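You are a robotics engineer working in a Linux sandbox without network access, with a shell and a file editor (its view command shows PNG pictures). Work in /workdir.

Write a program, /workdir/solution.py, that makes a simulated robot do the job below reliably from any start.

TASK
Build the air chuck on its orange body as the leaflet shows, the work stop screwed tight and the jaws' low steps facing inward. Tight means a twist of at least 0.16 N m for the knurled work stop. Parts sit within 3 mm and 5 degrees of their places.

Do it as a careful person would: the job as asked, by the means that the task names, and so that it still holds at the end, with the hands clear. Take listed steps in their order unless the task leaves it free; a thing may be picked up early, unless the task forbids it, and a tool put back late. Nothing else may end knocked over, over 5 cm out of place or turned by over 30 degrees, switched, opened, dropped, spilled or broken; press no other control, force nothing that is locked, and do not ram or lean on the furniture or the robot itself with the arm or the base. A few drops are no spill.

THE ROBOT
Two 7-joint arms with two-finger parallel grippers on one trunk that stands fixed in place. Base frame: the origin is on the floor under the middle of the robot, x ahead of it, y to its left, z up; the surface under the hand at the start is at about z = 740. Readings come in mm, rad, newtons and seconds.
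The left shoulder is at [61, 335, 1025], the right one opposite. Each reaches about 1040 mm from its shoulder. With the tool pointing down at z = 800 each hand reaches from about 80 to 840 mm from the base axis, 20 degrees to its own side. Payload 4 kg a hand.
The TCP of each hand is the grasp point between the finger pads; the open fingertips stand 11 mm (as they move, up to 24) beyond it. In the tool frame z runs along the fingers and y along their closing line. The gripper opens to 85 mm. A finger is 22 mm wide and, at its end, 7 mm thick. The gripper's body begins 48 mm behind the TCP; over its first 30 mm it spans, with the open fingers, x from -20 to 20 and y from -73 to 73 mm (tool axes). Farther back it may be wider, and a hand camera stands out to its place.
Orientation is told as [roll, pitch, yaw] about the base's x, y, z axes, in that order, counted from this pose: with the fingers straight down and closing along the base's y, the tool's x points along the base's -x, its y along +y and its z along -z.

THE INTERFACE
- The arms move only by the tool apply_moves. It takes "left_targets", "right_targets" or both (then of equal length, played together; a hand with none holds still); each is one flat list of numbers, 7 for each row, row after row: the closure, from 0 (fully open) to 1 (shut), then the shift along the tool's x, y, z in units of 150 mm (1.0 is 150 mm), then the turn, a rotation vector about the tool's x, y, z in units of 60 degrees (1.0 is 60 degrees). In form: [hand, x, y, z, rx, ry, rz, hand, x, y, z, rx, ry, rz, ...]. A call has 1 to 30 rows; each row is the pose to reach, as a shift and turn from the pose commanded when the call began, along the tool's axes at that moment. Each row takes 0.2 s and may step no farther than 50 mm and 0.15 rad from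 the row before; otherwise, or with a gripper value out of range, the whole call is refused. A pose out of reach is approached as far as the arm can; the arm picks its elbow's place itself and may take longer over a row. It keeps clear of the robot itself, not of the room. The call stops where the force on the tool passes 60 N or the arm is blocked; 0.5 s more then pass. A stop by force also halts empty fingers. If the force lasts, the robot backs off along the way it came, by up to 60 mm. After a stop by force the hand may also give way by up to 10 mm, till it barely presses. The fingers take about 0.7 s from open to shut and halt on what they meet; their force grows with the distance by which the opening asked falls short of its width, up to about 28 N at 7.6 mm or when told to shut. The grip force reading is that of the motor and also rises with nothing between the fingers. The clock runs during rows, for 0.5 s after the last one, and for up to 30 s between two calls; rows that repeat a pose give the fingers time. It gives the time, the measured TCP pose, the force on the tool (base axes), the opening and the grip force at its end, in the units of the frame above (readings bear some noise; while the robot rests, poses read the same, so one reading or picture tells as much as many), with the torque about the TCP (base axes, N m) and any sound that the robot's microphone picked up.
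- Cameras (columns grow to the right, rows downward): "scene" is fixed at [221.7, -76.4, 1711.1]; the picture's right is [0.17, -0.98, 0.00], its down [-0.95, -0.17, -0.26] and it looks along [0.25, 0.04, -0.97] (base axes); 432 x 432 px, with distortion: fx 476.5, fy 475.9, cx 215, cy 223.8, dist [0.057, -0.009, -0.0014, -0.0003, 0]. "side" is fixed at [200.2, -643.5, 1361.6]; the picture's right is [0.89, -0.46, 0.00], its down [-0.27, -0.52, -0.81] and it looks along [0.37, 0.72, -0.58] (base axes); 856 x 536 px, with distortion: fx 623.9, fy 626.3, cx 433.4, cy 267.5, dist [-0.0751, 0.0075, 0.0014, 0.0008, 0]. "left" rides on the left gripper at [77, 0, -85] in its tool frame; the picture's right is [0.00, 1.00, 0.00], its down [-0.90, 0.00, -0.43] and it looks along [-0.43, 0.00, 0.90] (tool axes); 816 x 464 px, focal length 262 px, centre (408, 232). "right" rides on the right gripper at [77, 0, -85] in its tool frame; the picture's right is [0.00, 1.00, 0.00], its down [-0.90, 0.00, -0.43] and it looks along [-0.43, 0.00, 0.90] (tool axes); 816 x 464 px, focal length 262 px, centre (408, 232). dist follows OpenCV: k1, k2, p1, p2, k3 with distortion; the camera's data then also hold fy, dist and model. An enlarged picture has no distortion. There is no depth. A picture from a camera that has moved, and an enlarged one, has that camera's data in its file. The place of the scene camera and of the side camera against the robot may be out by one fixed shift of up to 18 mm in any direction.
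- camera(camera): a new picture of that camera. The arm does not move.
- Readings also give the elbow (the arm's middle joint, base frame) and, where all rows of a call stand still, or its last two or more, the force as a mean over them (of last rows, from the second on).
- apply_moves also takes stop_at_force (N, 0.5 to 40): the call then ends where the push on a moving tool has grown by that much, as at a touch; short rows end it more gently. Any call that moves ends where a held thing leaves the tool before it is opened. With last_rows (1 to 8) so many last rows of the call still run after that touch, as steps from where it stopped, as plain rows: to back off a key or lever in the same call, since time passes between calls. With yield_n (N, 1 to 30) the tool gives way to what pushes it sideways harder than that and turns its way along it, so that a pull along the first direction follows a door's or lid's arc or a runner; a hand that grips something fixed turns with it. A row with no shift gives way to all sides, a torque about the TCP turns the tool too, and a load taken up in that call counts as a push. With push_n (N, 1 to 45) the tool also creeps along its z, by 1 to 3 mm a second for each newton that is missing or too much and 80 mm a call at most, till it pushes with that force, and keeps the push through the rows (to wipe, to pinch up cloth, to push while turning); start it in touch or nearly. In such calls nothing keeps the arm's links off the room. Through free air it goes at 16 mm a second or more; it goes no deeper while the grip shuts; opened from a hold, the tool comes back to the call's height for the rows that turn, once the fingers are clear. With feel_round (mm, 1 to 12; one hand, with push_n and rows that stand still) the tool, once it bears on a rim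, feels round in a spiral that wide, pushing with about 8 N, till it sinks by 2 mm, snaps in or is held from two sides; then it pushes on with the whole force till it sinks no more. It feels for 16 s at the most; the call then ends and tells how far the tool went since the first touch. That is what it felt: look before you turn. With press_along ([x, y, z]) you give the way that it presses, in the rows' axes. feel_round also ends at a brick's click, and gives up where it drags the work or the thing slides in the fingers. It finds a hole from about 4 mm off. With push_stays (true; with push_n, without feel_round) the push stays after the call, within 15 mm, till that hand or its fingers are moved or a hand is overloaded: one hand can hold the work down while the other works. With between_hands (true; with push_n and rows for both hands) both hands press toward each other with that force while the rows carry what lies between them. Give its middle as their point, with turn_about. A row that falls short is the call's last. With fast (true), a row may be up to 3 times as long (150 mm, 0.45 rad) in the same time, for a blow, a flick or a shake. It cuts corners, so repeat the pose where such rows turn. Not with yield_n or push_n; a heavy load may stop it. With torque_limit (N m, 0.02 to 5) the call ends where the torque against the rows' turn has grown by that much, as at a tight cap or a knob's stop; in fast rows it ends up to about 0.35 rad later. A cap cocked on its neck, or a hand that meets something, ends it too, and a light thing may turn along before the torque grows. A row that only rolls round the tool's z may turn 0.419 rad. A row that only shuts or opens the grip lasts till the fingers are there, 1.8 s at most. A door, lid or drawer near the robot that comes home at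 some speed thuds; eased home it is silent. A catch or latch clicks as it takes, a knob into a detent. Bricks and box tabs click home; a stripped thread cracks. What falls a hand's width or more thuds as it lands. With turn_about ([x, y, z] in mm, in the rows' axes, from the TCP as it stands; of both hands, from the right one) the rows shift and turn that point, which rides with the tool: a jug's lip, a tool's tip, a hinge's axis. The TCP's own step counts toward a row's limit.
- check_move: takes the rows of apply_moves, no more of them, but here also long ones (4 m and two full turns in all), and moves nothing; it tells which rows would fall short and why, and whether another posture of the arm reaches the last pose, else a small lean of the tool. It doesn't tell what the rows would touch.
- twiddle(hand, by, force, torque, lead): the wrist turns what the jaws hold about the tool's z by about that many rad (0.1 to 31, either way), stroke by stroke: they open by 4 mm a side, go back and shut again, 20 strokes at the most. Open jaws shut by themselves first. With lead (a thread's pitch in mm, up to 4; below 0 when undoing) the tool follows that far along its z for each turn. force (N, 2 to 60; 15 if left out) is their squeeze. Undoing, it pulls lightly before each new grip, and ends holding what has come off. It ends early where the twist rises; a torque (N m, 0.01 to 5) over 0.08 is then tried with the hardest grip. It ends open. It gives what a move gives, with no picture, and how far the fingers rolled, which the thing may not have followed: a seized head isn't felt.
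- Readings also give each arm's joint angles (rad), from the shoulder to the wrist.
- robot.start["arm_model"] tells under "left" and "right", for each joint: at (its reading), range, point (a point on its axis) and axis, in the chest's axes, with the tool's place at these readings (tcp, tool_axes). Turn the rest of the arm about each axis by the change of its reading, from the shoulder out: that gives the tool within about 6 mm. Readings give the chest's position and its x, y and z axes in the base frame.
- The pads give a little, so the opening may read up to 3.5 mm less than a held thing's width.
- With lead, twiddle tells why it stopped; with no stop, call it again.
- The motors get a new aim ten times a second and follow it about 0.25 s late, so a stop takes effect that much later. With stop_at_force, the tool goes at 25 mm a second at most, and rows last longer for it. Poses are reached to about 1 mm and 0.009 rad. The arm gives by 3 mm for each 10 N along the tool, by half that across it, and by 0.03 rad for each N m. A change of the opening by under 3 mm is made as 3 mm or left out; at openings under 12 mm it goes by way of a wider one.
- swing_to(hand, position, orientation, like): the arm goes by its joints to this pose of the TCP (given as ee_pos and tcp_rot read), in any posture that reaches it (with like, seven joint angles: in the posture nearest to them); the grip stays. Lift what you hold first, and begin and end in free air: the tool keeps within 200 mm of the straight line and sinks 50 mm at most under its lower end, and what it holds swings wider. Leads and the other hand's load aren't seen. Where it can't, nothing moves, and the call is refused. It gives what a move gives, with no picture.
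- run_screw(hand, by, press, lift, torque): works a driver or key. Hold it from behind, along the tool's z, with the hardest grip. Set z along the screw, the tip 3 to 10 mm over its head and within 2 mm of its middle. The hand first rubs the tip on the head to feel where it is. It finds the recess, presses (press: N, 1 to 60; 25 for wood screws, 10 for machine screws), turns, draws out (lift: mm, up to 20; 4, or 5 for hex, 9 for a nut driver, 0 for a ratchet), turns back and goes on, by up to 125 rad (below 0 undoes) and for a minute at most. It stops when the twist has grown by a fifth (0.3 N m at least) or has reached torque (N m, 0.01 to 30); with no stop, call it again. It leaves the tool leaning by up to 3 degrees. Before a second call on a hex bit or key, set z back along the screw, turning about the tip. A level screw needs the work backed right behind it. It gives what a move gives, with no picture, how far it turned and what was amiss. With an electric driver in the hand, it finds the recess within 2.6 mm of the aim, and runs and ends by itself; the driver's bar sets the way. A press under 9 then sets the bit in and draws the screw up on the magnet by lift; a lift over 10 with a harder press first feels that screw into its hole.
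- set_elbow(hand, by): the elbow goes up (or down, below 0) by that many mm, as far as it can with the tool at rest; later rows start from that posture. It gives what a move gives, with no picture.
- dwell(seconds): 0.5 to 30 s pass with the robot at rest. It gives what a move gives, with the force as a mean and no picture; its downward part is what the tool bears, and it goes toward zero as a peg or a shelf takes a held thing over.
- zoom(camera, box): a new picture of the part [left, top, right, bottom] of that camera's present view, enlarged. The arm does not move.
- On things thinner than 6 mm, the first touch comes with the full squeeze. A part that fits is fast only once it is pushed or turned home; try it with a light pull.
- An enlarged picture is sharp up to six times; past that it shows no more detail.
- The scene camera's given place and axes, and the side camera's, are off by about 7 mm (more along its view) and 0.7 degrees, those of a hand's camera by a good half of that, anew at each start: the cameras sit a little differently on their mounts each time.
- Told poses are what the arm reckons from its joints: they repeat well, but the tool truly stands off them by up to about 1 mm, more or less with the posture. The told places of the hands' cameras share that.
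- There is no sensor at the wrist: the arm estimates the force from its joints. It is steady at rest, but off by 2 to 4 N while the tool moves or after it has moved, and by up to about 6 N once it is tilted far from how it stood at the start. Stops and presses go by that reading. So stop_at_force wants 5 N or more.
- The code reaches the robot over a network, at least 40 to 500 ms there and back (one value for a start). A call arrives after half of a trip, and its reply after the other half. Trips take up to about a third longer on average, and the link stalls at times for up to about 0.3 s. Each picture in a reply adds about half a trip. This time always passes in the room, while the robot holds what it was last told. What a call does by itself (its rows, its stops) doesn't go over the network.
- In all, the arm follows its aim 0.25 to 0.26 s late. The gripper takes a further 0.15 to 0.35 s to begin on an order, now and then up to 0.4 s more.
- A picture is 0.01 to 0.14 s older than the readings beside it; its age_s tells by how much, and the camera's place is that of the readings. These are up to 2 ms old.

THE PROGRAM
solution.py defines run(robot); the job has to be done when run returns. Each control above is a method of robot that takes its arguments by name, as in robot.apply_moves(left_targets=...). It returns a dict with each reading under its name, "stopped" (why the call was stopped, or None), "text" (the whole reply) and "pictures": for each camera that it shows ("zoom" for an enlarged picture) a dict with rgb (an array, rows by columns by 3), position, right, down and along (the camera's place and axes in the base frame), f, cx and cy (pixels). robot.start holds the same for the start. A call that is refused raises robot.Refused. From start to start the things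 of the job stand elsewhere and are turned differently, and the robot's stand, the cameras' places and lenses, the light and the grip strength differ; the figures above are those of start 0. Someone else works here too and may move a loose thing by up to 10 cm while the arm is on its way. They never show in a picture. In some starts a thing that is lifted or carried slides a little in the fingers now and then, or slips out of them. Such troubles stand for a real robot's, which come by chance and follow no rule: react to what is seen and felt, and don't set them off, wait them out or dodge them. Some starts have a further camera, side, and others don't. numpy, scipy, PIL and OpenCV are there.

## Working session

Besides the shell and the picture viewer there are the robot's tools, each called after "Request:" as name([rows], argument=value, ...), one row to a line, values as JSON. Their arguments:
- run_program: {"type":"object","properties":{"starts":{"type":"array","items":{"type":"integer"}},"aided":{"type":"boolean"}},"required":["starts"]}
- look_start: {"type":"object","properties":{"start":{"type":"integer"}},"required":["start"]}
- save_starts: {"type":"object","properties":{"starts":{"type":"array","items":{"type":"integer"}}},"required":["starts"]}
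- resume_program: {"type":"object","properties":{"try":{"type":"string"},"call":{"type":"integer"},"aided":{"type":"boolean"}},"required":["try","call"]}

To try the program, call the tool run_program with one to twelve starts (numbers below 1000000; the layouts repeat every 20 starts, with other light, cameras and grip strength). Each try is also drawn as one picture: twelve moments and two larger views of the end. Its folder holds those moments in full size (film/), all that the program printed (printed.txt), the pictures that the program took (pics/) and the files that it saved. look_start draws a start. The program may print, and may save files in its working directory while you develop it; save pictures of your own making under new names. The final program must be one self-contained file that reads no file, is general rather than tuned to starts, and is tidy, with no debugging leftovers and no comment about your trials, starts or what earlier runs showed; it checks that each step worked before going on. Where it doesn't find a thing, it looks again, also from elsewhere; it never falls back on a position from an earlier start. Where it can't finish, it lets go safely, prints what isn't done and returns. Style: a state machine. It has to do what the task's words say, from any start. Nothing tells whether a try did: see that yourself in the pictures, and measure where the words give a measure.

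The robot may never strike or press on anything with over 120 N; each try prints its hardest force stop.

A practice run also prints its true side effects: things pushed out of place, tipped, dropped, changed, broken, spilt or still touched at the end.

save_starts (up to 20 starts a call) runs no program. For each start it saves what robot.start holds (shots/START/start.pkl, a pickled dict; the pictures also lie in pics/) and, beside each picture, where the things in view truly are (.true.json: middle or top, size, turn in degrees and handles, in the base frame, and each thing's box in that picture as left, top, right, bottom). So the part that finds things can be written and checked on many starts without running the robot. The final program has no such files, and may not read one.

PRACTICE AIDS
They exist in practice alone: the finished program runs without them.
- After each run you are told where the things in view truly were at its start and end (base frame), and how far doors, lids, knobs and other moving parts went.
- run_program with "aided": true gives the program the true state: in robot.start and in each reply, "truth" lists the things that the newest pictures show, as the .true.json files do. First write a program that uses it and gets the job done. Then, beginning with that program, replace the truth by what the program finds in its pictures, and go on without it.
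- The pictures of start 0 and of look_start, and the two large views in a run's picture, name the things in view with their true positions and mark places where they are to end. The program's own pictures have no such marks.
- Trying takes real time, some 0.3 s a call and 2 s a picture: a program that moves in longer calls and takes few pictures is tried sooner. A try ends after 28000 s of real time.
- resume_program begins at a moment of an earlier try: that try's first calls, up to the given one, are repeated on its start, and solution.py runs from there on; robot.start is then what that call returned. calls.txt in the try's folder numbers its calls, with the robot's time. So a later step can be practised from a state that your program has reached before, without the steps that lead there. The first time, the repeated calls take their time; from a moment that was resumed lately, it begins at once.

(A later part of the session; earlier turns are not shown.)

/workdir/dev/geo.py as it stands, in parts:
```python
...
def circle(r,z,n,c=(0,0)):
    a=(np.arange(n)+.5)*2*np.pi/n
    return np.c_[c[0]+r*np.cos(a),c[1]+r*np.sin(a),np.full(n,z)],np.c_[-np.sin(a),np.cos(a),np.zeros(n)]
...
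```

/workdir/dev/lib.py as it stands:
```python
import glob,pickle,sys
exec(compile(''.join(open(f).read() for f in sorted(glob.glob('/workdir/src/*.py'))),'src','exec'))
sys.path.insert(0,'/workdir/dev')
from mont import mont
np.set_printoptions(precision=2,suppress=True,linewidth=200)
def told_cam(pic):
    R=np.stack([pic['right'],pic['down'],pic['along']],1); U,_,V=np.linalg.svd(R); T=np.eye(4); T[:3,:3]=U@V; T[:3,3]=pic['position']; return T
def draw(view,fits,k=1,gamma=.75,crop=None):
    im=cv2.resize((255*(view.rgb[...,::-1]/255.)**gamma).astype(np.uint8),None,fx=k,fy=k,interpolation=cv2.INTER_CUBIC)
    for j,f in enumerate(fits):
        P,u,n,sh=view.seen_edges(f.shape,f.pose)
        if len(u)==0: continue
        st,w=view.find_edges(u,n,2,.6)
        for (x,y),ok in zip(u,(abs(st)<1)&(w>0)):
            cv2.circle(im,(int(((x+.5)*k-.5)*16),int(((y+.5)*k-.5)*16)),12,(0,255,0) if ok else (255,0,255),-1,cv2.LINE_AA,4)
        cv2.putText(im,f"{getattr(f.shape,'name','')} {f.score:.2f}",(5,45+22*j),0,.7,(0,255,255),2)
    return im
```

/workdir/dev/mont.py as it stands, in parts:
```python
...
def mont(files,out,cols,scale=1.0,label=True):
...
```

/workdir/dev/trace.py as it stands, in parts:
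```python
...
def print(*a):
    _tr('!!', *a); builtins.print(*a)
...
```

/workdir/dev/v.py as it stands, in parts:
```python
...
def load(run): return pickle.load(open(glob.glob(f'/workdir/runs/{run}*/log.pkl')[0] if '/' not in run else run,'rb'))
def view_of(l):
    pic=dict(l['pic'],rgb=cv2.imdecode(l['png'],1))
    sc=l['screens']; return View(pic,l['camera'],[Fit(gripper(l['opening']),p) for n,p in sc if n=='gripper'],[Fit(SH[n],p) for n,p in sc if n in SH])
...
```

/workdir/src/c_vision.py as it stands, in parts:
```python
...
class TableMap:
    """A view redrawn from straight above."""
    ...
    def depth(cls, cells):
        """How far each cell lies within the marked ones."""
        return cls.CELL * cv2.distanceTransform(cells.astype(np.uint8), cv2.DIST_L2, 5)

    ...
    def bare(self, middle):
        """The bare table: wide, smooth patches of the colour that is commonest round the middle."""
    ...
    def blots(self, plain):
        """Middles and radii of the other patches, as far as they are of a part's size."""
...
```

```bash
cd /workdir && cat src/c_vision.py src/e_plan.py
```

```text
# ------------------------------------------------------------------------------------ vision

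SEEN, SURE = 0.55, 0.73     # shares of its edges by which a thing counts as seen, and as seen beyond doubt


@dataclass
class Fit:
    """A shape at a pose, and the share of its edges that a picture bears out."""
    shape: Shape
    pose: np.ndarray
    score: float = 0.0

    @property
    def middle(self):
        return apply(self.pose, self.shape.middle)

    @property
    def points(self):
        return apply(self.pose, self.shape.points)

    def distance(self, points, limit=20.0):
        """How near any of the points comes, up to the limit."""
        near = points[np.linalg.norm(points - self.middle, axis=1) < self.shape.radius + limit]
        return self.shape.distance(apply(inverse(self.pose), near)).min(initial=limit)


class View:
    """A picture from a known camera pose (x right, y down, z along the view)."""

    def __init__(self, picture, camera, hand=(), known=()):
        self.rgb, self.f = picture["rgb"], picture["f"]
        self.centre = np.array([picture["cx"], picture["cy"]]) - 0.5
        self.size = np.array(self.rgb.shape[1::-1])
        self.camera, self.eye = camera, camera[:3, 3]
        self.hand, self.known = list(hand), list(known)
        self.screens = self.hand + self.known           # these may hide what is looked for
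        self.blurs, self.maps = {}, {}

    @cached_property
    def tones(self):
        return 16 * np.sqrt(self.rgb.astype(np.float32) + 8)

    def project(self, points):
        local = (points - self.eye) @ self.camera[:3, :3]
        return self.f * local[..., :2] / np.maximum(local[..., 2:], 1) + self.centre

    def scale(self, point):
        """Pixels for a millimetre at that point."""
        return self.f / max((point - self.eye) @ self.camera[:3, 2], 1)

    def on_level(self, pixels, z):
        """Where the rays of these pixels meet a level plane."""
        flat = (np.asarray(pixels) - self.centre) / self.f
        rays = flat @ self.camera[:3, :2].T + self.camera[:3, 2]
        return self.eye + rays * (z - self.eye[2]) / np.minimum(rays[..., 2:], -1e-3)

    def inside(self, pixels):
        return ((pixels > 3) & (pixels < self.size - 4)).all(-1)

    def hidden(self, points, screens, margin=0.0):
        """Which points lie behind any of the screens."""
        result = np.zeros(len(points), bool)
        for screen in screens:
            undo = inverse(screen.pose)
            local, eye = apply(undo, points), apply(undo, self.eye)
            for prism in screen.shape.solids:
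                result |= prism.hides(local, eye, margin)
        return result

    def blurred(self, sigma):
        """The smoothed picture, and the slope that its grain alone gives."""
        if sigma not in self.blurs:
            image = cv2.GaussianBlur(self.tones, (0, 0), sigma)
            grain = np.median(np.linalg.norm(image[::4, 2::4] - image[::4, :-2:4], axis=2)) / 2
            self.blurs[sigma] = image, grain
        return self.blurs[sigma]

    def seen_edges(self, shape, frame, thin=1, screened=True):
        """World points, pixels and picture normals of the edges in sight, and their share of all."""
        edges = shape.edges(apply(inverse(frame), self.eye), thin)
        points, tangents = apply(frame, edges[:, :3]), edges[:, 3:] @ frame[:3, :3].T
        pixels = self.project(points)
        along = self.project(points + 0.1 * tangents) - pixels
        length = np.linalg.norm(along, axis=1)
        keep = length > 0.02 * self.scale(points.mean(0))
        total = max(keep.sum(), 1)
        keep &= self.inside(pixels) & ~self.hidden(points, self.screens if screened else ())
        return points[keep], pixels[keep], unit(along[keep])[:, ::-1] * (-1, 1), keep.sum() / total

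    def find_edges(self, pixels, normals, span, sigma):
        """For each pixel, the step along its normal to the likeliest edge, and a weight for it."""
        image, grain = self.blurred(sigma)
        steps = np.arange(-span - 1, span + 1.01, 0.5)
        tangents = normals[:, ::-1] * (1, -1) * max(1.0, sigma)
        profile = 0
        for aside in (-1.5, 0, 1.5):
            where = ((pixels + aside * tangents)[:, None] + normals[:, None] * steps[:, None]).astype(np.float32)
            profile = profile + cv2.remap(image, where[..., 0], where[..., 1], cv2.INTER_LINEAR,
                                          borderMode=cv2.BORDER_REPLICATE) / 3
        slope = np.linalg.norm(profile[:, 2:] - profile[:, :-2], axis=2)
        before, here, after = slope[:, :-2], slope[:, 1:-1], slope[:, 2:]
        floor = max(2.5 * grain, 0.8 / sigma)
        peaks = (here >= before) & (here > after) & (here > np.maximum(floor, 0.1 * slope.max(1, keepdims=True)))
        merit = peaks * np.sqrt(here) * np.exp(-0.5 * (steps[2:-2] / (0.45 * span)) ** 2)
        best = np.arange(len(pixels)), merit.argmax(1)
        bend = np.minimum(before[best] - 2 * here[best] + after[best], -1e-6)
        step = steps[2:-2][best[1]] + np.clip(0.25 * (before[best] - after[best]) / bend, -0.25, 0.25)
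        return step, (merit[best] > 0) * np.minimum(1, here[best] / (3 * floor))

    def refine(self, shape, start, spread, pivot=None, slack=1.5, anchor=None):
        """Fits a shape that is within slack of the start.  The spread tells how far it may be
        turned about, and shifted along, the axes of the pivot from the anchor."""
        anchor = start if anchor is None else anchor
        pivot = pose(apply(anchor, shape.middle)) if pivot is None else pivot
        relative = inverse(pivot) @ start @ inverse(anchor) @ pivot
        change, frame = np.r_[turn_of(relative), relative[:3, 3]], start
        stiffness = np.diag(1 / np.square(spread))
        scale = self.scale(apply(start, shape.middle))
        widest = max(3.0, slack * scale)
        spans = [max(2.0, widest * 0.68 ** k) for k in range(int(np.log(widest / 2) / 0.38) + 3)]
        for span in spans:
            points, pixels, normals, _ = self.seen_edges(shape, frame, 2 if span > 4 else 1)
            if len(points) < 12:
                return Fit(shape, frame)
            step, weight = self.find_edges(pixels, normals, round(span), max(0.6, round(span / 3) / 2))
            local = (points - self.eye) @ self.camera[:3, :3]
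            pull = np.c_[normals, -(normals * local[:, :2]).sum(1) / local[:, 2]] * self.f / local[:, 2:]
            pull = pull @ self.camera[:3, :3].T
            jacobian = np.hstack([np.cross(points - apply(pivot, change[3:]), pull) @ pivot[:3, :3],
                                  pull @ pivot[:3, :3]])
            move = np.zeros(6)
            for tolerance in span * np.array([0.8, 0.5, 0.3, 0.25, 0.25]):
                trust = weight / (1 + ((step - jacobian @ move) / tolerance) ** 2) ** 2 / (4 * tolerance ** 2)
                move = np.linalg.solve(jacobian.T @ (trust[:, None] * jacobian) + stiffness,
                                       jacobian.T @ (trust * step) - stiffness @ change)
            change = change + move
            frame = pivot @ pose(change[3:], change[:3]) @ inverse(pivot) @ anchor
        return Fit(shape, frame, self.score(shape, frame))

    def confirm(self, shape, starts, spread, pivot=None):
        """Fits a shape from one start after another, till the picture bears it out well."""
        fits = []
        for start in starts:
            fits.append(self.refine(shape, start, spread, pivot, slack=2.5))
            if fits[-1].score > SURE:
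                break
        return max(fits, key=lambda fit: fit.score)

    def score(self, shape, frame):
        """The share of the shape's edges in sight that the picture shows."""
        points, pixels, normals, share = self.seen_edges(shape, frame)
        if len(points) < 12:
            return 0.0
        step, weight = self.find_edges(pixels, normals, 2, 0.6)
        return float(np.mean((abs(step) < 1.0) * np.minimum(1, 2 * weight))) * min(1, share / 0.25)

    def evidence(self, fit):
        """The length of a fit's edges that the picture shows, less a half of those that it lacks."""
        return (1.5 * fit.score - 0.5) * len(self.seen_edges(fit.shape, fit.pose)[0]) * fit.shape.spacing

    def blueness(self, fit):
        """How far blue outweighs red in the bluest tenth of a fit's outline; the rest may glare."""
        mask = np.zeros(self.size[::-1], np.uint8)
        cv2.fillConvexPoly(mask, cv2.convexHull(self.project(fit.points).astype(np.int32)), 1)
        red, _, blue = self.rgb[mask > 0].T + 1.0
        return np.percentile((blue - red) / (blue + red), 90) if len(red) else 0.0

    def credible(self, fit):
        """Rules out chance fits: a cover seen edge-on suits any straight edge, and the cover's hub
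        has the outline of the work stop, though not its blue."""
        if fit.shape is COVER:
            return abs(fit.pose[:3, 2] @ unit(self.eye - fit.middle)) > 0.35
        return fit.shape is not WORK_STOP or self.blueness(fit) > 0.15

    def edge_cells(self, pixels, normals, shrink):
        """Direction, row and column of edges in the edge maps."""
        cells = np.clip(np.round((pixels + 0.5) / shrink - 0.5).astype(int), 0, self.size // shrink - 1)
        directions = np.round(np.arctan2(normals[:, 1], normals[:, 0]) / (np.pi / 8)).astype(int) % 8
        return directions, cells[:, 1], cells[:, 0]

    def edge_maps(self, shrink):
        """The shrunken picture's edge strength in eight directions, without the known things' edges."""
        if shrink not in self.maps:
            small = cv2.resize(cv2.GaussianBlur(self.tones, (0, 0), 0.6 * shrink), None, fx=1 / shrink,
                               fy=1 / shrink, interpolation=cv2.INTER_LINEAR)
            dx, dy = cv2.Sobel(small, -1, 1, 0) / 8, cv2.Sobel(small, -1, 0, 1) / 8
            strength = np.sqrt((dx ** 2 + dy ** 2).sum(2)) + 1e-3
            strong = strength / (strength + 5) * strength / cv2.dilate(strength, np.ones((3, 3)))
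            maps = np.stack([
                cv2.GaussianBlur(strong * (np.linalg.norm(dx * np.cos(a) + dy * np.sin(a), axis=2) / strength) ** 6,
                                 (0, 0), 0.8) for a in np.arange(8) * np.pi / 8])
            known = np.zeros(maps.shape, bool)
            for thing in self.known:
                _, pixels, normals, _ = self.seen_edges(thing.shape, thing.pose, screened=False)
                known[self.edge_cells(pixels, normals, shrink)] = True
            self.maps[shrink] = maps * ~maximum_filter(known, (3, 5, 5), mode=("wrap", "constant", "constant"))
        return self.maps[shrink]

    def slide(self, shape, frame, reach):
        """Slides a guess over its level, up to reach, to where its edges agree best with the picture."""
        middle = apply(frame, shape.middle)
        scale = self.scale(middle)
        shrink = max(1, round(scale * min(shape.radius / 28, 1.4)))
        _, pixels, normals, share = self.seen_edges(shape, frame, 3)
        if share < 0.2:
            return Fit(shape, frame)
        count = int(np.ceil(reach * scale / shrink))
        padded = np.pad(self.edge_maps(shrink), ((0, 0), (count, count), (count, count)))
        windows = np.lib.stride_tricks.sliding_window_view(padded, (2 * count + 1,) * 2, axis=(1, 2))
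        votes = windows[self.edge_cells(pixels, normals, shrink)].mean(0)
        row, column = np.unravel_index(votes.argmax(), votes.shape)
        moved = self.on_level(self.project(middle) + shrink * (np.array([column, row]) - count), middle[2])
        return Fit(shape, shifted(frame, moved - middle), float(votes.max()))

    def likeliest(self, shape, guesses, reach, keep):
        return sorted((self.slide(shape, guess, reach) for guess in guesses), key=lambda fit: -fit.score)[:keep]

    def search(self, shape, guesses, reach, spread, keep=3):
        """The fits that grow from the likeliest of the guessed poses, the best first."""
        fits = [self.refine(shape, fit.pose, spread, slack=max(2.5, shape.radius / 14))
                for fit in self.likeliest(shape, guesses, reach, keep)]
        return sorted(fits, key=self.evidence, reverse=True)

    def strange_spots(self, middle, radius, size, others):
        """The places round a point, on its level, where a thing of that size would explain the most unknown edges."""
        shrink = max(1, round(self.scale(middle)))
        edges = self.edge_maps(shrink).max(0)
        cells = np.moveaxis(np.indices(edges.shape)[::-1], 0, -1)
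        points = self.on_level(shrink * (cells + 0.5) - 0.5, middle[2])
        near = np.linalg.norm(points - middle, axis=2) < radius
        near[near] = ~self.hidden(points[near], self.hand + others, 4)
        density = cv2.GaussianBlur(edges ** 2 * near, (0, 0), size ** 2 / 64 * self.scale(middle) / shrink)
        return [point for point, _ in islice(peaks(density, points, density.max() / 3, lambda _: 1.35 * size), 3)]


def peaks(values, points, least, gap):
    """Yields the points and values of a map's peaks, the highest first, each gap(value) from the next."""
    values = values.copy()
    while values.max() > least:
        cell = np.unravel_index(values.argmax(), values.shape)
        yield points[cell], float(values[cell])
        values[np.linalg.norm(points - points[cell], axis=2) < gap(values[cell])] = 0


class TableMap:
    """A view redrawn from straight above."""
    CELL = 2.5
    XS, YS = np.arange(150, 920, CELL), np.arange(-620, 620, CELL)

    def __init__(self, view, table, height):
        self.view = view
        self.points = np.stack(np.meshgrid(self.XS, self.YS, table + height, indexing="ij"), -1)[:, :, 0]
        pixels = view.project(self.points).astype(np.float32)
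        self.feet = view.on_level(pixels, table)
        self.seen = view.inside(pixels) & (unit(view.eye - self.points)[..., 2] > 0.6)
        self.seen &= ~self.behind(view.screens, self.seen, 3)
        self.tones = np.log(cv2.remap(view.rgb, pixels[..., 0], pixels[..., 1], cv2.INTER_LINEAR) + np.float32(12))

    @classmethod
    def cells(cls, points):
        """The rows and columns of the cells under the points."""
        return tuple(np.clip(np.round((points[..., axis] - ticks[0]) / cls.CELL).astype(int), 0, len(ticks) - 1)
                     for axis, ticks in enumerate((cls.XS, cls.YS)))

    @classmethod
    def depth(cls, cells):
        """How far each cell lies within the marked ones."""
        return cls.CELL * cv2.distanceTransform(cells.astype(np.uint8), cv2.DIST_L2, 5)

    def behind(self, screens, cells, margin):
        result = np.zeros_like(cells)
        result[cells] = self.view.hidden(self.feet[cells], screens, margin)
        return result

    def orange_spots(self):
        red, green, blue = np.moveaxis(self.tones, 2, 0)
        orange = np.clip(np.minimum(red - blue, 4 * (red - green)) - 0.5, 0, 0.8)
        orange = cv2.GaussianBlur(orange * self.seen, (0, 0), 14)
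        return [point for point, _ in islice(peaks(orange, self.points, 0.06, lambda _: 130), 3)]
< truncated lines 280-329 >
...ways round in which the fingers take it
    seats: list         # in the body's frame
    lead: float         # how far above its seat the part meets the chuck
    hover: float        # how far above its seat it waits for the last look


def jaw_seats(radius, height):
    return [spin(k * TAU / 3) @ pose((radius, 0, height)) for k in range(3)]


KINDS = [Kind(PISTON, 20, 19.5, 12, [upright(0, 0, 30)], 47.3, 62),
         Kind(MASTER_JAW, 14, 18.5, 2, jaw_seats(JAW_CIRCLE, 30), 16, 32),
         Kind(COVER, 33.8, 15.5, 6, [upright(0, 0, 46)], 21, 46),
         Kind(WORK_STOP, 32, 3.5, 12, [upright(0, 0, 70)], 7.3, 22),
         Kind(TOP_JAW, 18, 9, 2, jaw_seats(JAW_CIRCLE + 3, 60), 8, 36)]


class Bench:
    """What is known of the table and the things on it."""

    def __init__(self):
        self.table = 740.0
        self.body = None
        self.loose = []
        self.refuted = []           # fits that a closer look did not bear out
        self.seated = {}            # (index of the kind, index of the seat): fit
        self.plain = np.zeros((len(TableMap.XS), len(TableMap.YS)), bool)       # seen to hold nothing unknown

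    @property
    def step(self):
        """The index of the first kind that still has a free seat."""
        return next((step for step in range(len(KINDS)) if self.free_seats(step)), None)

    @property
    def kind(self):
        return KINDS[self.step]

    def free_seats(self, step):
        return [seat for seat in range(len(KINDS[step].seats)) if (step, seat) not in self.seated]

    def chuck(self):
        return [self.body, *self.seated.values()] if self.body else []

    def things(self, but=None):
        return [thing for thing in self.chuck() + self.loose if thing is not but]

    def missing(self):
        """The shapes of which fewer are known than the chuck still needs."""
        return [kind.shape for step, kind in enumerate(KINDS)
                if sum(part.shape is kind.shape for part in self.loose) < len(self.free_seats(step))]

    def taken(self, part):
        """Whether a loose part is already known in its place."""
        return any(norm(other.middle - part.middle) <= 14 for other in self.loose)

    def note(self, part):
        self.loose = [other for other in self.loose if norm(other.middle - part.middle) > 14] + [part]

    def forget(self, point, radius):
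        self.loose = [part for part in self.loose if norm((part.middle - point)[:2]) > radius]

    def standing(self, part):
        return tilt_of(part.pose) < 0.05 and part.pose[2, 3] < self.table + 5

    def plausible(self, part):
        """Whether a fit is good enough to be a loose part.  It needs to be better for a fallen part
        far from the chuck, and where one like it has been refuted."""
        def like(others, distance):
            return any(other.shape is part.shape and norm(other.middle - part.middle) < distance for other in others)

        doubt = 0 if self.standing(part) else norm(part.middle - self.body.middle) / 2500
        least = max(SEEN + doubt, SURE * like(self.refuted, 25))
        return part.score > least and not like(self.seated.values(), 8)

    def on_chuck(self, part):
        return np.linalg.norm((part.points - self.body.middle)[:, :2], axis=1).min() < BODY.solids[1].hx

    def room(self, points, but=None):
        """How near the points come to any thing."""
        return min(thing.distance(points) for thing in self.things(but))

    def clearance(self, part):
        """How far a part is from the table and the chuck; negative where it sinks into them."""
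        return min(part.points[:, 2].min() - self.table, *[thing.distance(part.points) for thing in self.chuck()])

    def bears(self, part):
        return abs(self.clearance(part)) < 4

    def settled(self, part, eye):
        """The part's pose, moved along the line of sight till it rests on something."""
        for _ in range(12):
            gap = self.clearance(part)
            if -2 < gap < 0.3:
                break
            part = Fit(part.shape, shifted(part.pose, (gap + 1) * unit(part.middle - eye)))
        return part.pose

    def props(self, spot, size):
        """Whether something is near enough for a part at that spot to lean on it."""
        return any(norm((thing.middle - spot)[:2]) < thing.shape.radius + size for thing in self.things())

    def skyline(self, points):
        """How high anything may stand under each of the points."""
        heights = np.full(len(points), self.table + 40)
        for thing in self.things():
            over = np.linalg.norm(points[:, :2] - thing.middle[:2], axis=1) < thing.shape.radius + 12
            heights[over] = np.maximum(heights[over], thing.points[:, 2].max())
        return heights


@dataclass
class Move:
    """Taking one part with one hand, to a seat or (seat None) to a spot on the table."""
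    arm: Arm
    part: Fit
    grip: np.ndarray            # the tool in the part's frame
    width: float                # between the pads
    margin: float               # room for each finger
    cost: float
    goal: np.ndarray = None
    seat: int = None
    exact: bool = True          # the pads lie on two faces, so the part keeps its attitude
    tries: int = 0

    @property
    def grasp(self):
        return self.part.pose @ self.grip

    @property
    def held(self):
        return Fit(self.part.shape, self.arm.tool @ inverse(self.grip))

    def holds(self):
        fits = -5 < self.arm.opening - self.width < 2.5 if self.exact else self.arm.opening > 3
        return self.arm.asked == SHUT and fits

    def attitude(self, quarters):
        """The part tipped from upright by so many quarter turns about the closing line, which lies level."""
        return pitch(-quarters * QUARTER) @ spin(-np.arctan2(-self.grip[0, 1], self.grip[1, 1]))

    def above_goal(self, height):
        """The tool's pose with the part that high above its goal: along a seat's axis, or straight up."""
        if self.seat is None:
            return raised(self.goal @ self.grip, height)
        return self.goal @ pose((0, 0, height)) @ self.grip

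    def gap(self):
        """How far the held part is above its goal."""
        return self.held.pose[2, 3] - self.goal[2, 3]


class Planner:
    """Finds and ranks the ways to bring a part nearer to its seat."""
    STEEPEST = 0.95             # slant of the tool

    def __init__(self, bench, arms):
        self.bench, self.arms = bench, arms
        self.unknown, self.inland = TableMap.depth(~bench.plain), TableMap.depth(bench.plain)

    def moves(self, parts):
        """Yields moves straight to a seat first, then those that stand a part up or bring it within reach."""
        yield from sorted((move for part in parts for move in self.seatings(part)), key=lambda move: move.cost)
        for ways in (self.regrips, self.pinches):
            pickups = sorted((found for part in parts for found in ways(part)), key=lambda found: found[0].cost)
            for pickup, attitude in islice(pickups, 60):
                yield from islice(self.set_downs(pickup, attitude), 2)

    def judge(self, arm, tool, width, part, lift=45):
        """The cost of a pose of the hand, infinite if it can't be taken, and the room round the hand."""
        if slant_of(tool) > self.STEEPEST or not (arm.reaches(tool) and arm.reaches(raised(tool, lift))):
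            return np.inf, 0
        points = apply(tool, hand_points(round(width)))
        heights = points[:, 2] - self.bench.table
        room = self.bench.room(points, but=part) if heights.min() > 1.5 else 0
        if room > 1 and slant_of(tool) > 0.1:       # a slanted hand comes and goes along its fingers
            room = min(room, *[self.bench.room(points - by * tool[:3, 2], but=part) for by in (20, 42, 65)])
        overhang = max(0, (self.unknown[TableMap.cells(points)] - 0.4 * heights).max())
        return (0.5 * max(0, 12 - room) + overhang / 3 + arm.strain(tool) if room > 1 else np.inf), room

    def pickups(self, part, grip, width):
        for arm in self.arms:
            cost, room = self.judge(arm, part.pose @ grip, width, part)
            if cost < np.inf:
                yield Move(arm, part, grip, width, float(np.clip(room / 2, 2, 6)), cost)

    @staticmethod
    def carriage(move, goal):
        """The cost of the way from where the part is to its goal."""
        winding = abs(move.arm.twist(goal @ move.grip) - move.arm.twist(move.grasp))
        return 0.25 * winding + norm((goal - move.part.pose)[:2, 3]) / 300

    def seatings(self, part):
        bench, kind = self.bench, self.bench.kind
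        goals = [(seat, bench.body.pose @ kind.seats[seat] @ spin(turn)) for seat in bench.free_seats(bench.step)
                 for turn in np.arange(0, TAU - 0.01, kind.shape.period or TAU / 12)]
        goals = [(seat, goal) for seat, goal in goals if in_seat(part, goal, kind)] or goals
        for turn in np.arange(kind.grips) * TAU / kind.grips:
            grip = pointing_down(0, 0, kind.tips + tip_reach(kind.width), turn)
            for move, (seat, goal) in product(self.pickups(part, grip, kind.width), goals):
                cost, _ = self.judge(move.arm, goal @ grip, kind.width, part, kind.hover + 8)
                if cost < np.inf:
                    yield replace(move, goal=goal, seat=seat, cost=move.cost + cost + self.carriage(move, goal))

    @staticmethod
    def faces(part):
        """Yields the pairs of faces that the pads can take: their middle, their distance and points all over one."""
        level = np.arctan2(part.pose[2, 1], part.pose[2, 0])
        for prism in part.shape.solids:
            if prism.hy is None:
                sides = [(level + k * TAU / 12, prism.hx, 4) for k in range(12)]
            else:
                sides = [(k * QUARTER, *[(prism.hy, prism.hx), (prism.hx, prism.hy)][k % 2]) for k in range(4)]
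            rise = (prism.z1 - prism.z0) / 2
            for turn, half, breadth in sides:
                site = prism.frame @ upright(0, 0, prism.z0 + rise, turn)
                if 6 < half < 30 and abs((part.pose @ site)[2, 1]) < 0.75:
                    face = list(product(np.arange(0.5 - breadth, breadth), [0], np.arange(0.5 - rise, rise)))
                    yield site, 2 * half, apply(site, face)

    def regrips(self, part):
        """Yields pickups by two faces, each with an attitude in which it can set the part down."""
        shape = part.shape
        for (site, width, face), angle in product(self.faces(part), np.arange(-24, 24) * TAU / 48):
            if slant_of(part.pose @ site @ pitch(angle) @ DOWN) > self.STEEPEST:
                continue
            tip, best = tip_reach(width), {}
            for depth, aside in product((10, 6, 3, 1, -1, -3), (0, -3, 3, -7, 7)):
                grip = site @ pitch(angle) @ DOWN @ pose((aside, 0, depth - tip))
                x, _, z = apply(inverse(grip), face).T
                area = np.sum((abs(x) < 10) & (z < tip - 1))
                hand = apply(grip, hand_points(round(width + 3)))
                if area < 35 or Fit(shape, np.eye(4)).distance(hand) < 0.9:
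                    continue
                for move, quarters in product(self.pickups(part, grip, width), range(-2, 3)):
                    slant = abs(angle - quarters * QUARTER)
                    lowest = apply(shape.resting(move.attitude(quarters), np.zeros(3)), hand)[:, 2].min()
                    cost = move.cost + 100 * abs(quarters) + 4 * slant + 600 / area + 6 / max(lowest, 1)
                    key = move.arm, quarters
                    if slant < self.STEEPEST and lowest > 1.5 and (key not in best or cost < best[key].cost):
                        best[key] = replace(move, cost=cost)
            yield from ((move, move.attitude(quarters)) for (_, quarters), move in best.items())

    def pinches(self, part):
        """Yields pickups from above by whatever stands out, for a part that offers no two faces."""
        points = part.points
        for yaw, depth in product(np.arange(24) * TAU / 24, (22, 16, 10)):
            tips = points[:, 2].max() - depth
            upper = points[points[:, 2] > tips]
            site = upright(*upper.mean(0)[:2], tips, yaw)
            x, y, _ = apply(inverse(site), upper).T
            y = y[abs(x) < 13]
            if len(y) and np.ptp(y) < OPEN - 14:
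                grip = inverse(part.pose) @ site @ pointing_down(0, y.min() + np.ptp(y) / 2, tip_reach(np.ptp(y)))
                for move in self.pickups(part, grip, np.ptp(y)):
                    yield replace(move, exact=False, cost=move.cost + move.width - depth), pose(turn=turn_of(part.pose))

    def clear_spots(self, part, arms):
        """The roomiest spots on the table that the arms reach with ease."""
        bench = self.bench
        spots = np.stack(np.meshgrid(TableMap.XS[::6], TableMap.YS[::6], bench.table, indexing="ij"), -1)[:, :, 0]
        gaps = [np.linalg.norm(spots - thing.middle, axis=2) - thing.shape.radius for thing in bench.things(part)]
        gaps = np.min(gaps + [self.inland[::6, ::6]], axis=0) - part.shape.radius
        merit = np.minimum(gaps, 90) + 200 - np.linalg.norm(spots - (part.middle + bench.body.middle) / 2, axis=2) / 8
        for arm in arms:
            merit -= np.maximum(0, abs(np.linalg.norm((spots - arm.shoulder)[..., :2], axis=2) - 490) - 130)
        return [spot for spot, _ in islice(peaks(merit * (gaps > 8), spots, 0, lambda _: 45), 8)]

    def set_downs(self, move, attitude):
        """The ways to set a held part on the table, the best first for the hand that takes it next."""
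        shape, slant, found = move.part.shape, attitude[0, 2] * QUARTER / 2, []
        nearest = min(self.arms, key=lambda arm: norm(arm.shoulder - self.bench.body.middle))
        taker = nearest if tilt_of(attitude) < 0.01 else move.arm
        for spot, yaw in product(self.clear_spots(move.part, (move.arm, taker)), np.arange(16) * TAU / 16):
            goal = shape.resting(spin(yaw) @ attitude, spot)
            cost, _ = self.judge(move.arm, goal @ move.grip, move.width, move.part)
            if cost < np.inf and not close(shape.aligned(goal, move.part.pose), move.part.pose, 30, 0.15):
                retake = upright(*spot[:2], spot[2] + 20, yaw) @ pitch(slant) @ backed(DOWN, tip_reach(move.width))
                later = min(self.judge(taker, retake @ spin(turn), move.width, move.part)[0] for turn in (0, np.pi))
                cost += min(later, 60) + self.carriage(move, goal)
                found.append(replace(move, goal=goal, seat=None, cost=cost))
        return sorted(found, key=lambda move: move.cost)


def in_seat(part, goal, kind):
    """Whether a part stands in that seat, or straight above it on what leads into it."""
    miss = inverse(goal) @ kind.shape.aligned(part.pose, goal)
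    return norm(miss[:2, 3]) < 2.5 and miss[2, 3] < kind.lead + 2 and tilt_of(miss) < 0.07 and abs(yaw_of(miss)) < 0.07
```

```bash
cd /workdir && cat dev/v.py dev/best.py; cat dev/cap.py; ls runs/019_start7; head -c 6000 runs/019_start7/printed.txt
```

```text
"""usage: v.py RUN idx... [-a all fits] [-n no overlay] [-s scale] [-c cols]"""
from lib import *
SH={s.name:s for s in (BODY,PISTON,MASTER_JAW,COVER,WORK_STOP,TOP_JAW)}
def load(run): return pickle.load(open(glob.glob(f'/workdir/runs/{run}*/log.pkl')[0] if '/' not in run else run,'rb'))
def view_of(l):
    pic=dict(l['pic'],rgb=cv2.imdecode(l['png'],1))
    sc=l['screens']; return View(pic,l['camera'],[Fit(gripper(l['opening']),p) for n,p in sc if n=='gripper'],[Fit(SH[n],p) for n,p in sc if n in SH])
if __name__=='__main__':
    a=sys.argv[1:]; opt=lambda k,d:(type(d)(a[a.index(k)+1]) if k in a else d)
    sc,cols=opt('-s',1.0),opt('-c',2); ims=[]; L=None
    for i,x in enumerate(a):
        if x[0]=='-' or a[i-1] in('-s','-c'): continue
        if not x.isdigit(): L=load(x); run=x; continue
        l=L[int(x)]; v=view_of(l)
        fs=[Fit(SH[n] if n in SH else finger_pads(85),p,s) for n,p,s,_ in l['fits'] if n in SH or n=='pads']
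        if fs and '-a' not in a: fs=[max(fs,key=v.evidence)]
        im=draw(v,[] if '-n' in a else fs); cv2.putText(im,f"{run} #{x} {l['state']} {l['arm']}",(5,20),0,.6,(255,255,0),2); ims.append(im)
    mont(ims,'/workdir/tmp/m.png',cols,sc)
"""best fit per view: best.py RUN first last"""
import sys,re,glob
L=open(glob.glob(f'/workdir/runs/{sys.argv[1]}*/trace.txt')[0]).read().split('\n')
a,b=int(sys.argv[2]),int(sys.argv[3]); cur=None; best=None; idx=0
def flush():
    global best
    if best and a<=idx<=b and (len(sys.argv)<5 or best[2]>=float(sys.argv[4])): print(best[1][4:130])
    best=None
for l in L:
    m=re.match(r'\s+#(\d+) (.*?) (\d\.\d\d) ev(-?\d+)',l)
    if m:
        if int(m[1])!=idx: flush(); idx=int(m[1])
        if not best or int(m[4])>best[0]: best=(int(m[4]),l,float(m[3]))
    elif l.startswith(('==','!!')):
        flush()
        if a<=idx<=b and not l.startswith(('== choose','== recover')): print(l[:130])
# ---- development hook: ends a run that takes too long
_survey0 = Job.search_table
def search_table(self, arm):
    if time.process_time() > CAP: raise RuntimeError('too long')
    return _survey0(self, arm)
Job.search_table = search_table
CAP = 700
calls.txt
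film
film.png
log.pkl
pics
printed.txt
solution.py
trace.txt
Setback in carry: the left arm stopped short: stopped in row 6 (left hand): the held thing left the tool; the commanded pose is now the measured one
Setback in survey: no piston is to be seen
Setback in survey: no piston is to be seen
Traceback (most recent call last):
  File "solution.py", line 1684, in run
    try: _run(robot)
         ~~~~^^^^^^^
  File "solution.py", line 1614, in run
    Job(robot).run()
    ~~~~~~~~~~~~~~^^
  File "solution.py", line 1189, in run
    state = state()
  File "solution.py", line 1676, in g
    try: return f(self, *a, **k)
                ~^^^^^^^^^^^^^^^
  File "solution.py", line 1341, in survey
    for part in chain(self.search_table(arm), self.search_chuck(arm)):
                      ~~~~~~~~~~~~~~~~~^^^^^
  File "solution.py", line 1710, in search_table
    if time.process_time() > CAP: raise RuntimeError('too long')
                                  ^^^^^^^^^^^^^^^^^^^^^^^^^^^^^^
RuntimeError: too long
```

```bash
cd /workdir && sed -n 276,318p src/c_vision.py; python3 dev/best.py 019_start7 0 400 | head -120
```

```text
        red, green, blue = np.moveaxis(self.tones, 2, 0)
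        orange = np.clip(np.minimum(red - blue, 4 * (red - green)) - 0.5, 0, 0.8)
        orange = cv2.GaussianBlur(orange * self.seen, (0, 0), 14)
        return [point for point, _ in islice(peaks(orange, self.points, 0.06, lambda _: 130), 3)]

    def patches(self, cells, least):
        """The connected patches of the marked cells that are at least that large."""
        _, labels, figures, _ = cv2.connectedComponentsWithStats(cells.astype(np.uint8), connectivity=4)
        areas = figures[1:, cv2.CC_STAT_AREA] * self.CELL ** 2
        return [labels == label + 1 for label in np.flatnonzero(areas > least)]

    def bare(self, middle):
        """The bare table: wide, smooth patches of the colour that is commonest round the middle."""
        def alike(difference, hue, shade):
            brightness = difference.mean(-1, keepdims=True)
            return (np.linalg.norm(difference - brightness, axis=-1) < hue) & (abs(brightness[..., 0]) < shade)

        tones = cv2.GaussianBlur(self.tones, (0, 0), 0.8)
        slope = np.linalg.norm(cv2.morphologyEx(tones, cv2.MORPH_GRADIENT, np.ones((3, 3))), axis=2)
        smooth = self.patches(self.seen & (slope < 0.06 + 2 * np.median(slope[self.seen])), 3000)
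        near = np.linalg.norm(self.points - middle, axis=2) < 300
        if not smooth:
            return np.zeros_like(near)
        colour = np.median(tones[max(smooth, key=lambda patch: (patch & near).sum())], axis=0)
        matching = [patch for patch in smooth if alike(np.median(tones[patch], axis=0) - colour, 0.13, 0.35)]
        core = np.any(matching, axis=0)
        weight = core.astype(np.float32)
        local = cv2.blur(tones * weight[..., None], (25, 25)) / (cv2.blur(weight, (25, 25))[..., None] + 1e-6)
        return np.any(self.patches(core | self.seen & alike(self.tones - local, 0.09, 0.25), 1500), axis=0)

    def plain(self, bare, known):
        """The cells that show the bare table or a known thing."""
        return bare | self.behind(known, ~bare, 4)

    def blots(self, plain):
        """Middles and radii of the other patches, as far as they are of a part's size."""
        cells = self.seen & ~plain & (self.depth(self.depth(~plain) < 68) > 72)
        radii, found = cv2.GaussianBlur(self.depth(cells), (0, 0), 0.8), []
        for point, radius in peaks(radii, self.points, 6.3, lambda radius: radius + 14):
            ring = self.seen & (abs(np.linalg.norm(self.points - point, axis=2) - radius - 16) < 4)
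            if plain[ring].sum() > 0.5 * ring.sum():
                found.append((point, radius))
        return found
== calibrate  cpu 1
  #0 pads 0.95 ev339 [ 461.33  273.43 1081.6 ] yaw 0.1 tilt 0.4
  #1 pads 0.92 ev324 [ 438.31 -130.92 1062.87] yaw -0.0 tilt 0.2
== find_body  cpu 1
  #3 orange body 0.86 ev1741 [533.    29.77 779.16] yaw 0.0 tilt 0.3
== survey  cpu 2
  #5 top jaw 0.79 ev403 [546.52 -94.34 759.71] yaw 116.8 tilt 0.1
  #6 cover 0.75 ev1118 [499.79 186.85 752.68] yaw 77.0 tilt 0.3
  #7 top jaw 0.88 ev442 [387.11  98.94 760.87] yaw 168.1 tilt 0.3
  #8 master jaw 0.96 ev507 [ 472.05 -112.82  759.14] yaw -5.8 tilt 0.2
  #9 master jaw 0.97 ev450 [ 389.31 -148.11  759.87] yaw 132.2 tilt 0.3
  #10 piston 0.93 ev495 [468.63 311.5  758.8 ] yaw -0.0 tilt 0.3
  #11 top jaw 0.84 ev440 [ 534.66 -268.8   760.04] yaw 61.4 tilt 0.1
  #12 master jaw 0.92 ev432 [ 447.98 -281.54  758.93] yaw 154.4 tilt 0.2
  #13 work stop 0.84 ev266 [373.22 311.47 749.32] yaw 0.0 tilt 0.1
== level  cpu 17
  #14 orange body 0.94 ev1774 [534.55  28.87 778.38] yaw 0.1 tilt 0.3
  #15 orange body 0.96 ev1816 [534.03  29.9  778.29] yaw 0.1 tilt 0.1
== level  cpu 18
  #16 orange body 0.95 ev1809 [534.49  29.88 778.69] yaw -0.0 tilt 0.4
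  #17 orange body 0.94 ev1742 [536.26  29.94 778.99] yaw 0.0 tilt 0.6
== pick ('left', 'piston', 0, 'cost 5.2 margin 6.0 w 20 slants 0 0') cpu 19
  #18 piston 0.90 ev449 [469.35 310.63 758.09] yaw -1.7 tilt 0.1
== carry  cpu 19
!! Setback in carry: the left arm stopped short: stopped in row 6 (left hand): the held thing left the tool; the commanded pose is
== survey  cpu 19
  #20 cover 0.83 ev1340 [501.95 186.38 751.05] yaw 76.9 tilt 0.6
  #21 piston 0.55 ev124 [708.22 137.2  753.51] yaw -48.5 tilt 89.0
  #22 piston 0.45 ev61 [533.71  29.8  788.8 ] yaw 0.1 tilt 1.9
  #24 piston 0.35 ev14 [509.94  77.04 802.01] yaw -71.6 tilt 73.7
  #25 piston 0.28 ev-31 [510.22  12.72 806.35] yaw -55.3 tilt 151.3
  #26 piston 0.31 ev-16 [545.56  48.86 821.63] yaw 1.1 tilt 74.4
  #28 piston 0.57 ev155 [ 500.83 -508.08  756.03] yaw 40.2 tilt 87.8
  #29 piston 0.45 ev79 [ 434.61 -504.66  764.84] yaw -3.7 tilt 88.6
  #30 piston 0.51 ev119 [ 407.47 -507.37  757.22] yaw -0.2 tilt 102.5
  #32 top jaw 0.31 ev-18 [ 622.64 -417.52  761.08] yaw -90.0 tilt 0.1
  #33 top jaw 0.37 ev31 [ 622.55 -418.59  759.46] yaw 89.9 tilt 0.0
  #34 piston 0.36 ev20 [ 503.94 -499.49  754.52] yaw -4.5 tilt 89.6
  #35 top jaw 0.34 ev8 [ 444.03 -500.95  758.85] yaw 81.1 tilt 0.1
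  #36 master jaw 0.34 ev8 [ 492.   -498.28  759.25] yaw 90.0 tilt 0.1
  #37 piston 0.42 ev52 [ 391.17 -492.51  758.61] yaw 176.7 tilt 84.8
  #38 top jaw 0.28 ev-40 [ 599.73 -542.91  760.38] yaw -76.1 tilt 0.0
  #39 piston 0.35 ev10 [ 436.04 -498.96  753.46] yaw 177.0 tilt 87.7
  #40 piston 0.35 ev14 [ 391.65 -501.47  757.55] yaw -173.3 tilt 86.8
  #41 piston 0.32 ev-7 [535.28  28.63 788.63] yaw 0.0 tilt 1.0
  #43 piston 0.25 ev-51 [560.22 -45.63 757.87] yaw -69.7 tilt 104.3
  #44 piston 0.31 ev-16 [515.9  -23.37 799.12] yaw 52.6 tilt 71.7
  #45 piston 0.29 ev-27 [520.87  33.86 806.83] yaw 67.4 tilt 137.0
  #47 piston 0.50 ev107 [696.12 130.23 756.58] yaw -47.4 tilt 88.9
  #48 piston 0.38 ev25 [534.24  30.49 790.61] yaw 0.1 tilt 0.9
  #50 piston 0.41 ev46 [534.61 107.98 771.46] yaw 89.8 tilt 99.3
  #51 piston 0.43 ev53 [523.41  80.34 805.27] yaw 29.3 tilt 94.3
  #52 piston 0.24 ev-47 [519.12  16.04 808.55] yaw -87.2 tilt 155.7
  #54 top jaw 0.40 ev46 [ 652.53 -453.76  760.58] yaw 137.3 tilt 0.1
  #55 piston 0.33 ev0 [ 476.73 -497.    755.23] yaw 179.6 tilt 106.7
  #56 piston 0.33 ev1 [ 384.8  -498.47  751.58] yaw -174.7 tilt 101.1
  #57 work stop 0.27 ev-32 [ 652.74 -505.1   746.72] yaw 0.0 tilt 0.0
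  #58 piston 0.34 ev1 [ 476.22 -495.18  756.38] yaw 179.7 tilt 106.3
  #59 top jaw 0.33 ev-3 [ 438.52 -488.65  760.27] yaw 91.2 tilt 0.0
  #60 top jaw 0.42 ev74 [ 610.12 -551.72  760.47] yaw -53.0 tilt 0.3
  #61 piston 0.38 ev30 [ 385.01 -500.1   749.53] yaw -174.6 tilt 101.0
  #63 piston 0.47 ev70 [533.08  30.44 791.12] yaw 0.1 tilt 2.0
  #65 piston 0.46 ev66 [486.22  81.34 809.11] yaw -29.8 tilt 154.1
  #66 piston 0.40 ev52 [498.77  74.99 788.79] yaw -77.3 tilt 39.7
  #67 piston 0.41 ev61 [492.76  78.04 799.56] yaw -57.9 tilt 47.3
  #69 piston 0.50 ev101 [ 727.74 -257.01  757.93] yaw 56.3 tilt 87.5
  #70 piston 0.40 ev39 [ 630.36 -431.33  755.89] yaw -88.7 tilt 106.8
  #71 piston 0.42 ev55 [ 673.34 -455.77  754.57] yaw 16.9 tilt 149.3
  #72 piston 0.39 ev36 [ 668.07 -459.81  753.73] yaw -84.2 tilt 155.8
  #73 piston 0.47 ev84 [ 502.69 -502.47  758.09] yaw 159.4 tilt 88.2
  #74 piston 0.39 ev40 [ 455.36 -501.55  750.55] yaw 16.2 tilt 99.9
  #75 piston 0.48 ev95 [ 409.08 -500.23  758.74] yaw 179.7 tilt 104.6
  #76 piston 0.42 ev50 [ 502.69 -498.15  759.37] yaw -0.5 tilt 88.2
  #77 work stop 0.26 ev-35 [ 658.44 -510.15  747.07] yaw -0.0 tilt 0.0
  #78 piston 0.43 ev65 [ 455.81 -500.26  754.04] yaw -23.5 tilt 99.8
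  #79 piston 0.38 ev25 [ 410.68 -497.45  755.32] yaw -1.4 tilt 103.4
  #80 top jaw 0.44 ev86 [ 607.81 -555.82  760.06] yaw -63.0 tilt 0.3
  #82 piston 0.36 ev20 [694.83 147.49 758.52] yaw -13.3 tilt 153.3
  #83 work stop 0.14 ev-97 [851.26 143.81 746.89] yaw 0.0 tilt 0.0
  #85 piston 0.31 ev-16 [704.34 125.45 758.96] yaw 13.4 tilt 103.9
  #86 piston 0.45 ev70 [533.72  29.46 794.86] yaw -0.0 tilt 1.3
  #88 piston 0.25 ev-43 [528.62  68.01 805.03] yaw 30.1 tilt 164.2
  #89 piston 0.26 ev-44 [496.13  -7.5  799.13] yaw 73.8 tilt 93.5
  #90 piston 0.27 ev-42 [546.34  27.59 810.93] yaw 0.5 tilt 64.4
  #92 piston 0.43 ev59 [532.43  28.37 794.76] yaw 0.1 tilt 1.0
  #94 piston 0.43 ev46 [519.66  21.49 799.72] yaw 24.8 tilt 158.8
  #95 piston 0.26 ev-42 [500.51  49.18 806.63] yaw 52.4 tilt 151.0
  #96 piston 0.40 ev39 [566.1   13.57 801.68] yaw -89.1 tilt 98.7
  #98 master jaw 0.41 ev55 [ 632.05 -430.37  758.45] yaw 89.6 tilt 0.0
  #99 piston 0.39 ev42 [ 498.62 -504.56  761.99] yaw 0.8 tilt 87.9
  #100 piston 0.52 ev121 [ 503.24 -507.64  760.74] yaw -1.8 tilt 66.4
  #101 piston 0.39 ev37 [ 469.63 -513.19  757.55] yaw -179.6 tilt 108.6
  #102 piston 0.40 ev47 [ 383.52 -505.35  758.78] yaw -175.3 tilt 102.4
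  #105 piston 0.43 ev64 [ 651.83 -464.22  760.9 ] yaw -22.7 tilt 159.5
  #106 piston 0.37 ev15 [ 485.02 -517.18  755.95] yaw 163.0 tilt 89.7
  #108 piston 0.47 ev87 [707.75 135.67 761.78] yaw 85.8 tilt 85.3
  #109 piston 0.45 ev45 [535.62  29.68 787.93] yaw 0.1 tilt 2.1
  #111 piston 0.33 ev-3 [587.92  51.6  806.66] yaw -105.3 tilt 146.8
  #112 piston 0.27 ev-32 [538.53  80.3  808.09] yaw -146.7 tilt 152.0
  #113 piston 0.37 ev18 [588.9   54.3  806.14] yaw -113.7 tilt 157.0
!! Setback in survey: no piston is to be seen
== survey  cpu 295
  #115 master jaw 0.33 ev-0 [692.93 133.5  759.14] yaw 91.9 tilt 0.0
  #116 piston 0.40 ev23 [535.42  29.41 787.57] yaw 0.1 tilt 2.2
  #118 piston 0.32 ev-8 [583.3   49.91 804.38] yaw -112.1 tilt 148.8
  #119 piston 0.28 ev-27 [539.32  80.79 808.38] yaw -148.2 tilt 151.1
  #120 piston 0.37 ev25 [586.04  53.38 799.88] yaw 87.7 tilt 118.3
  #122 piston 0.50 ev107 [ 500.47 -507.23  757.14] yaw 19.9 tilt 88.0
  #123 piston 0.44 ev70 [ 434.75 -495.92  770.4 ] yaw 179.1 tilt 88.1
  #124 piston 0.50 ev107 [ 409.14 -502.02  766.25] yaw 139.7 tilt 102.6
  #126 top jaw 0.38 ev38 [ 622.65 -418.84  759.33] yaw 89.9 tilt 0.0
  #127 piston 0.33 ev-3 [ 668.37 -468.52  757.69] yaw -25.4 tilt 153.2
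  #128 piston 0.36 ev17 [ 668.   -467.46  759.06] yaw -25.6 tilt 153.1
  #129 piston 0.38 ev32 [ 482.94 -490.74  760.75] yaw 177.3 tilt 91.0
  #130 piston 0.33 ev-3 [ 456.7  -497.11  753.33] yaw -6.1 tilt 101.6
  #131 piston 0.34 ev2 [ 391.01 -503.42  754.67] yaw -173.4 tilt 88.1
  #132 piston 0.40 ev48 [ 483.11 -492.64  759.57] yaw 177.2 tilt 92.0
  #133 top jaw 0.33 ev-1 [ 599.79 -544.12  759.46] yaw -75.9 tilt 0.3
  #134 piston 0.35 ev14 [ 456.37 -498.    751.5 ] yaw -5.7 tilt 101.2
  #135 piston 0.34 ev6 [ 390.64 -497.66  754.35] yaw 176.6 tilt 88.1
```

```bash
cd /workdir && cat > dev/t17.py <<'EOF'
from v import *
run=sys.argv[1]; L=load(run)
body=np.array([534.,29,778]); table=740
ims=[]
for i in map(int,sys.argv[2:]):
    l=L[i]; v=view_of(l)
    ch=TableMap(v,table,15); bare=ch.bare(body); plain=bare
    bl=ch.blots(plain)
    top=np.clip(np.exp(ch.tones)-12,0,255).astype(np.uint8)
    m=np.zeros_like(top); m[ch.seen]=(80,80,80); m[bare]=(255,255,255)
    cells = ch.seen & ~plain & (ch.depth(ch.depth(~plain) < 68) > 72)
    m[cells]=(255,0,0)
    for p,r in bl:
        a,b=TableMap.cells(p); cv2.circle(m,(int(b),int(a)),int(r/2.5)+2,(0,255,0),1)
    print(i,l['arm'],v.eye.round(),[(p[:2].round().tolist(),round(r)) for p,r in bl])
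    ims+= [np.ascontiguousarray(top[::-1,::-1]),np.ascontiguousarray(m[::-1,::-1])]
mont(ims,'/workdir/tmp/m.png',2,1.6)
EOF
python3 dev/t17.py 019_start7 19 46 62
```

```text
19 left [ 432.  134. 1136.] [([500.0, 185.0], 55), ([450.0, -275.0], 18), ([392.0, -145.0], 16), ([375.0, 310.0], 16), ([472.0, -110.0], 16), ([535.0, -290.0], 11), ([552.0, -102.0], 10), ([395.0, 95.0], 9), ([682.0, 140.0], 8), ([372.0, 102.0], 6)]
46 left [ 512.  148. 1135.] [([502.0, 185.0], 54), ([475.0, -108.0], 15), ([552.0, -102.0], 12), ([535.0, -290.0], 10), ([688.0, 142.0], 9), ([460.0, -270.0], 9)]
62 left [ 343.  175. 1136.] [([498.0, 185.0], 55), ([448.0, -272.0], 17), ([375.0, 310.0], 16), ([472.0, -110.0], 16), ([388.0, -138.0], 14), ([382.0, 100.0], 12), ([555.0, -102.0], 11), ([458.0, -302.0], 8), ([395.0, -165.0], 7)]
```

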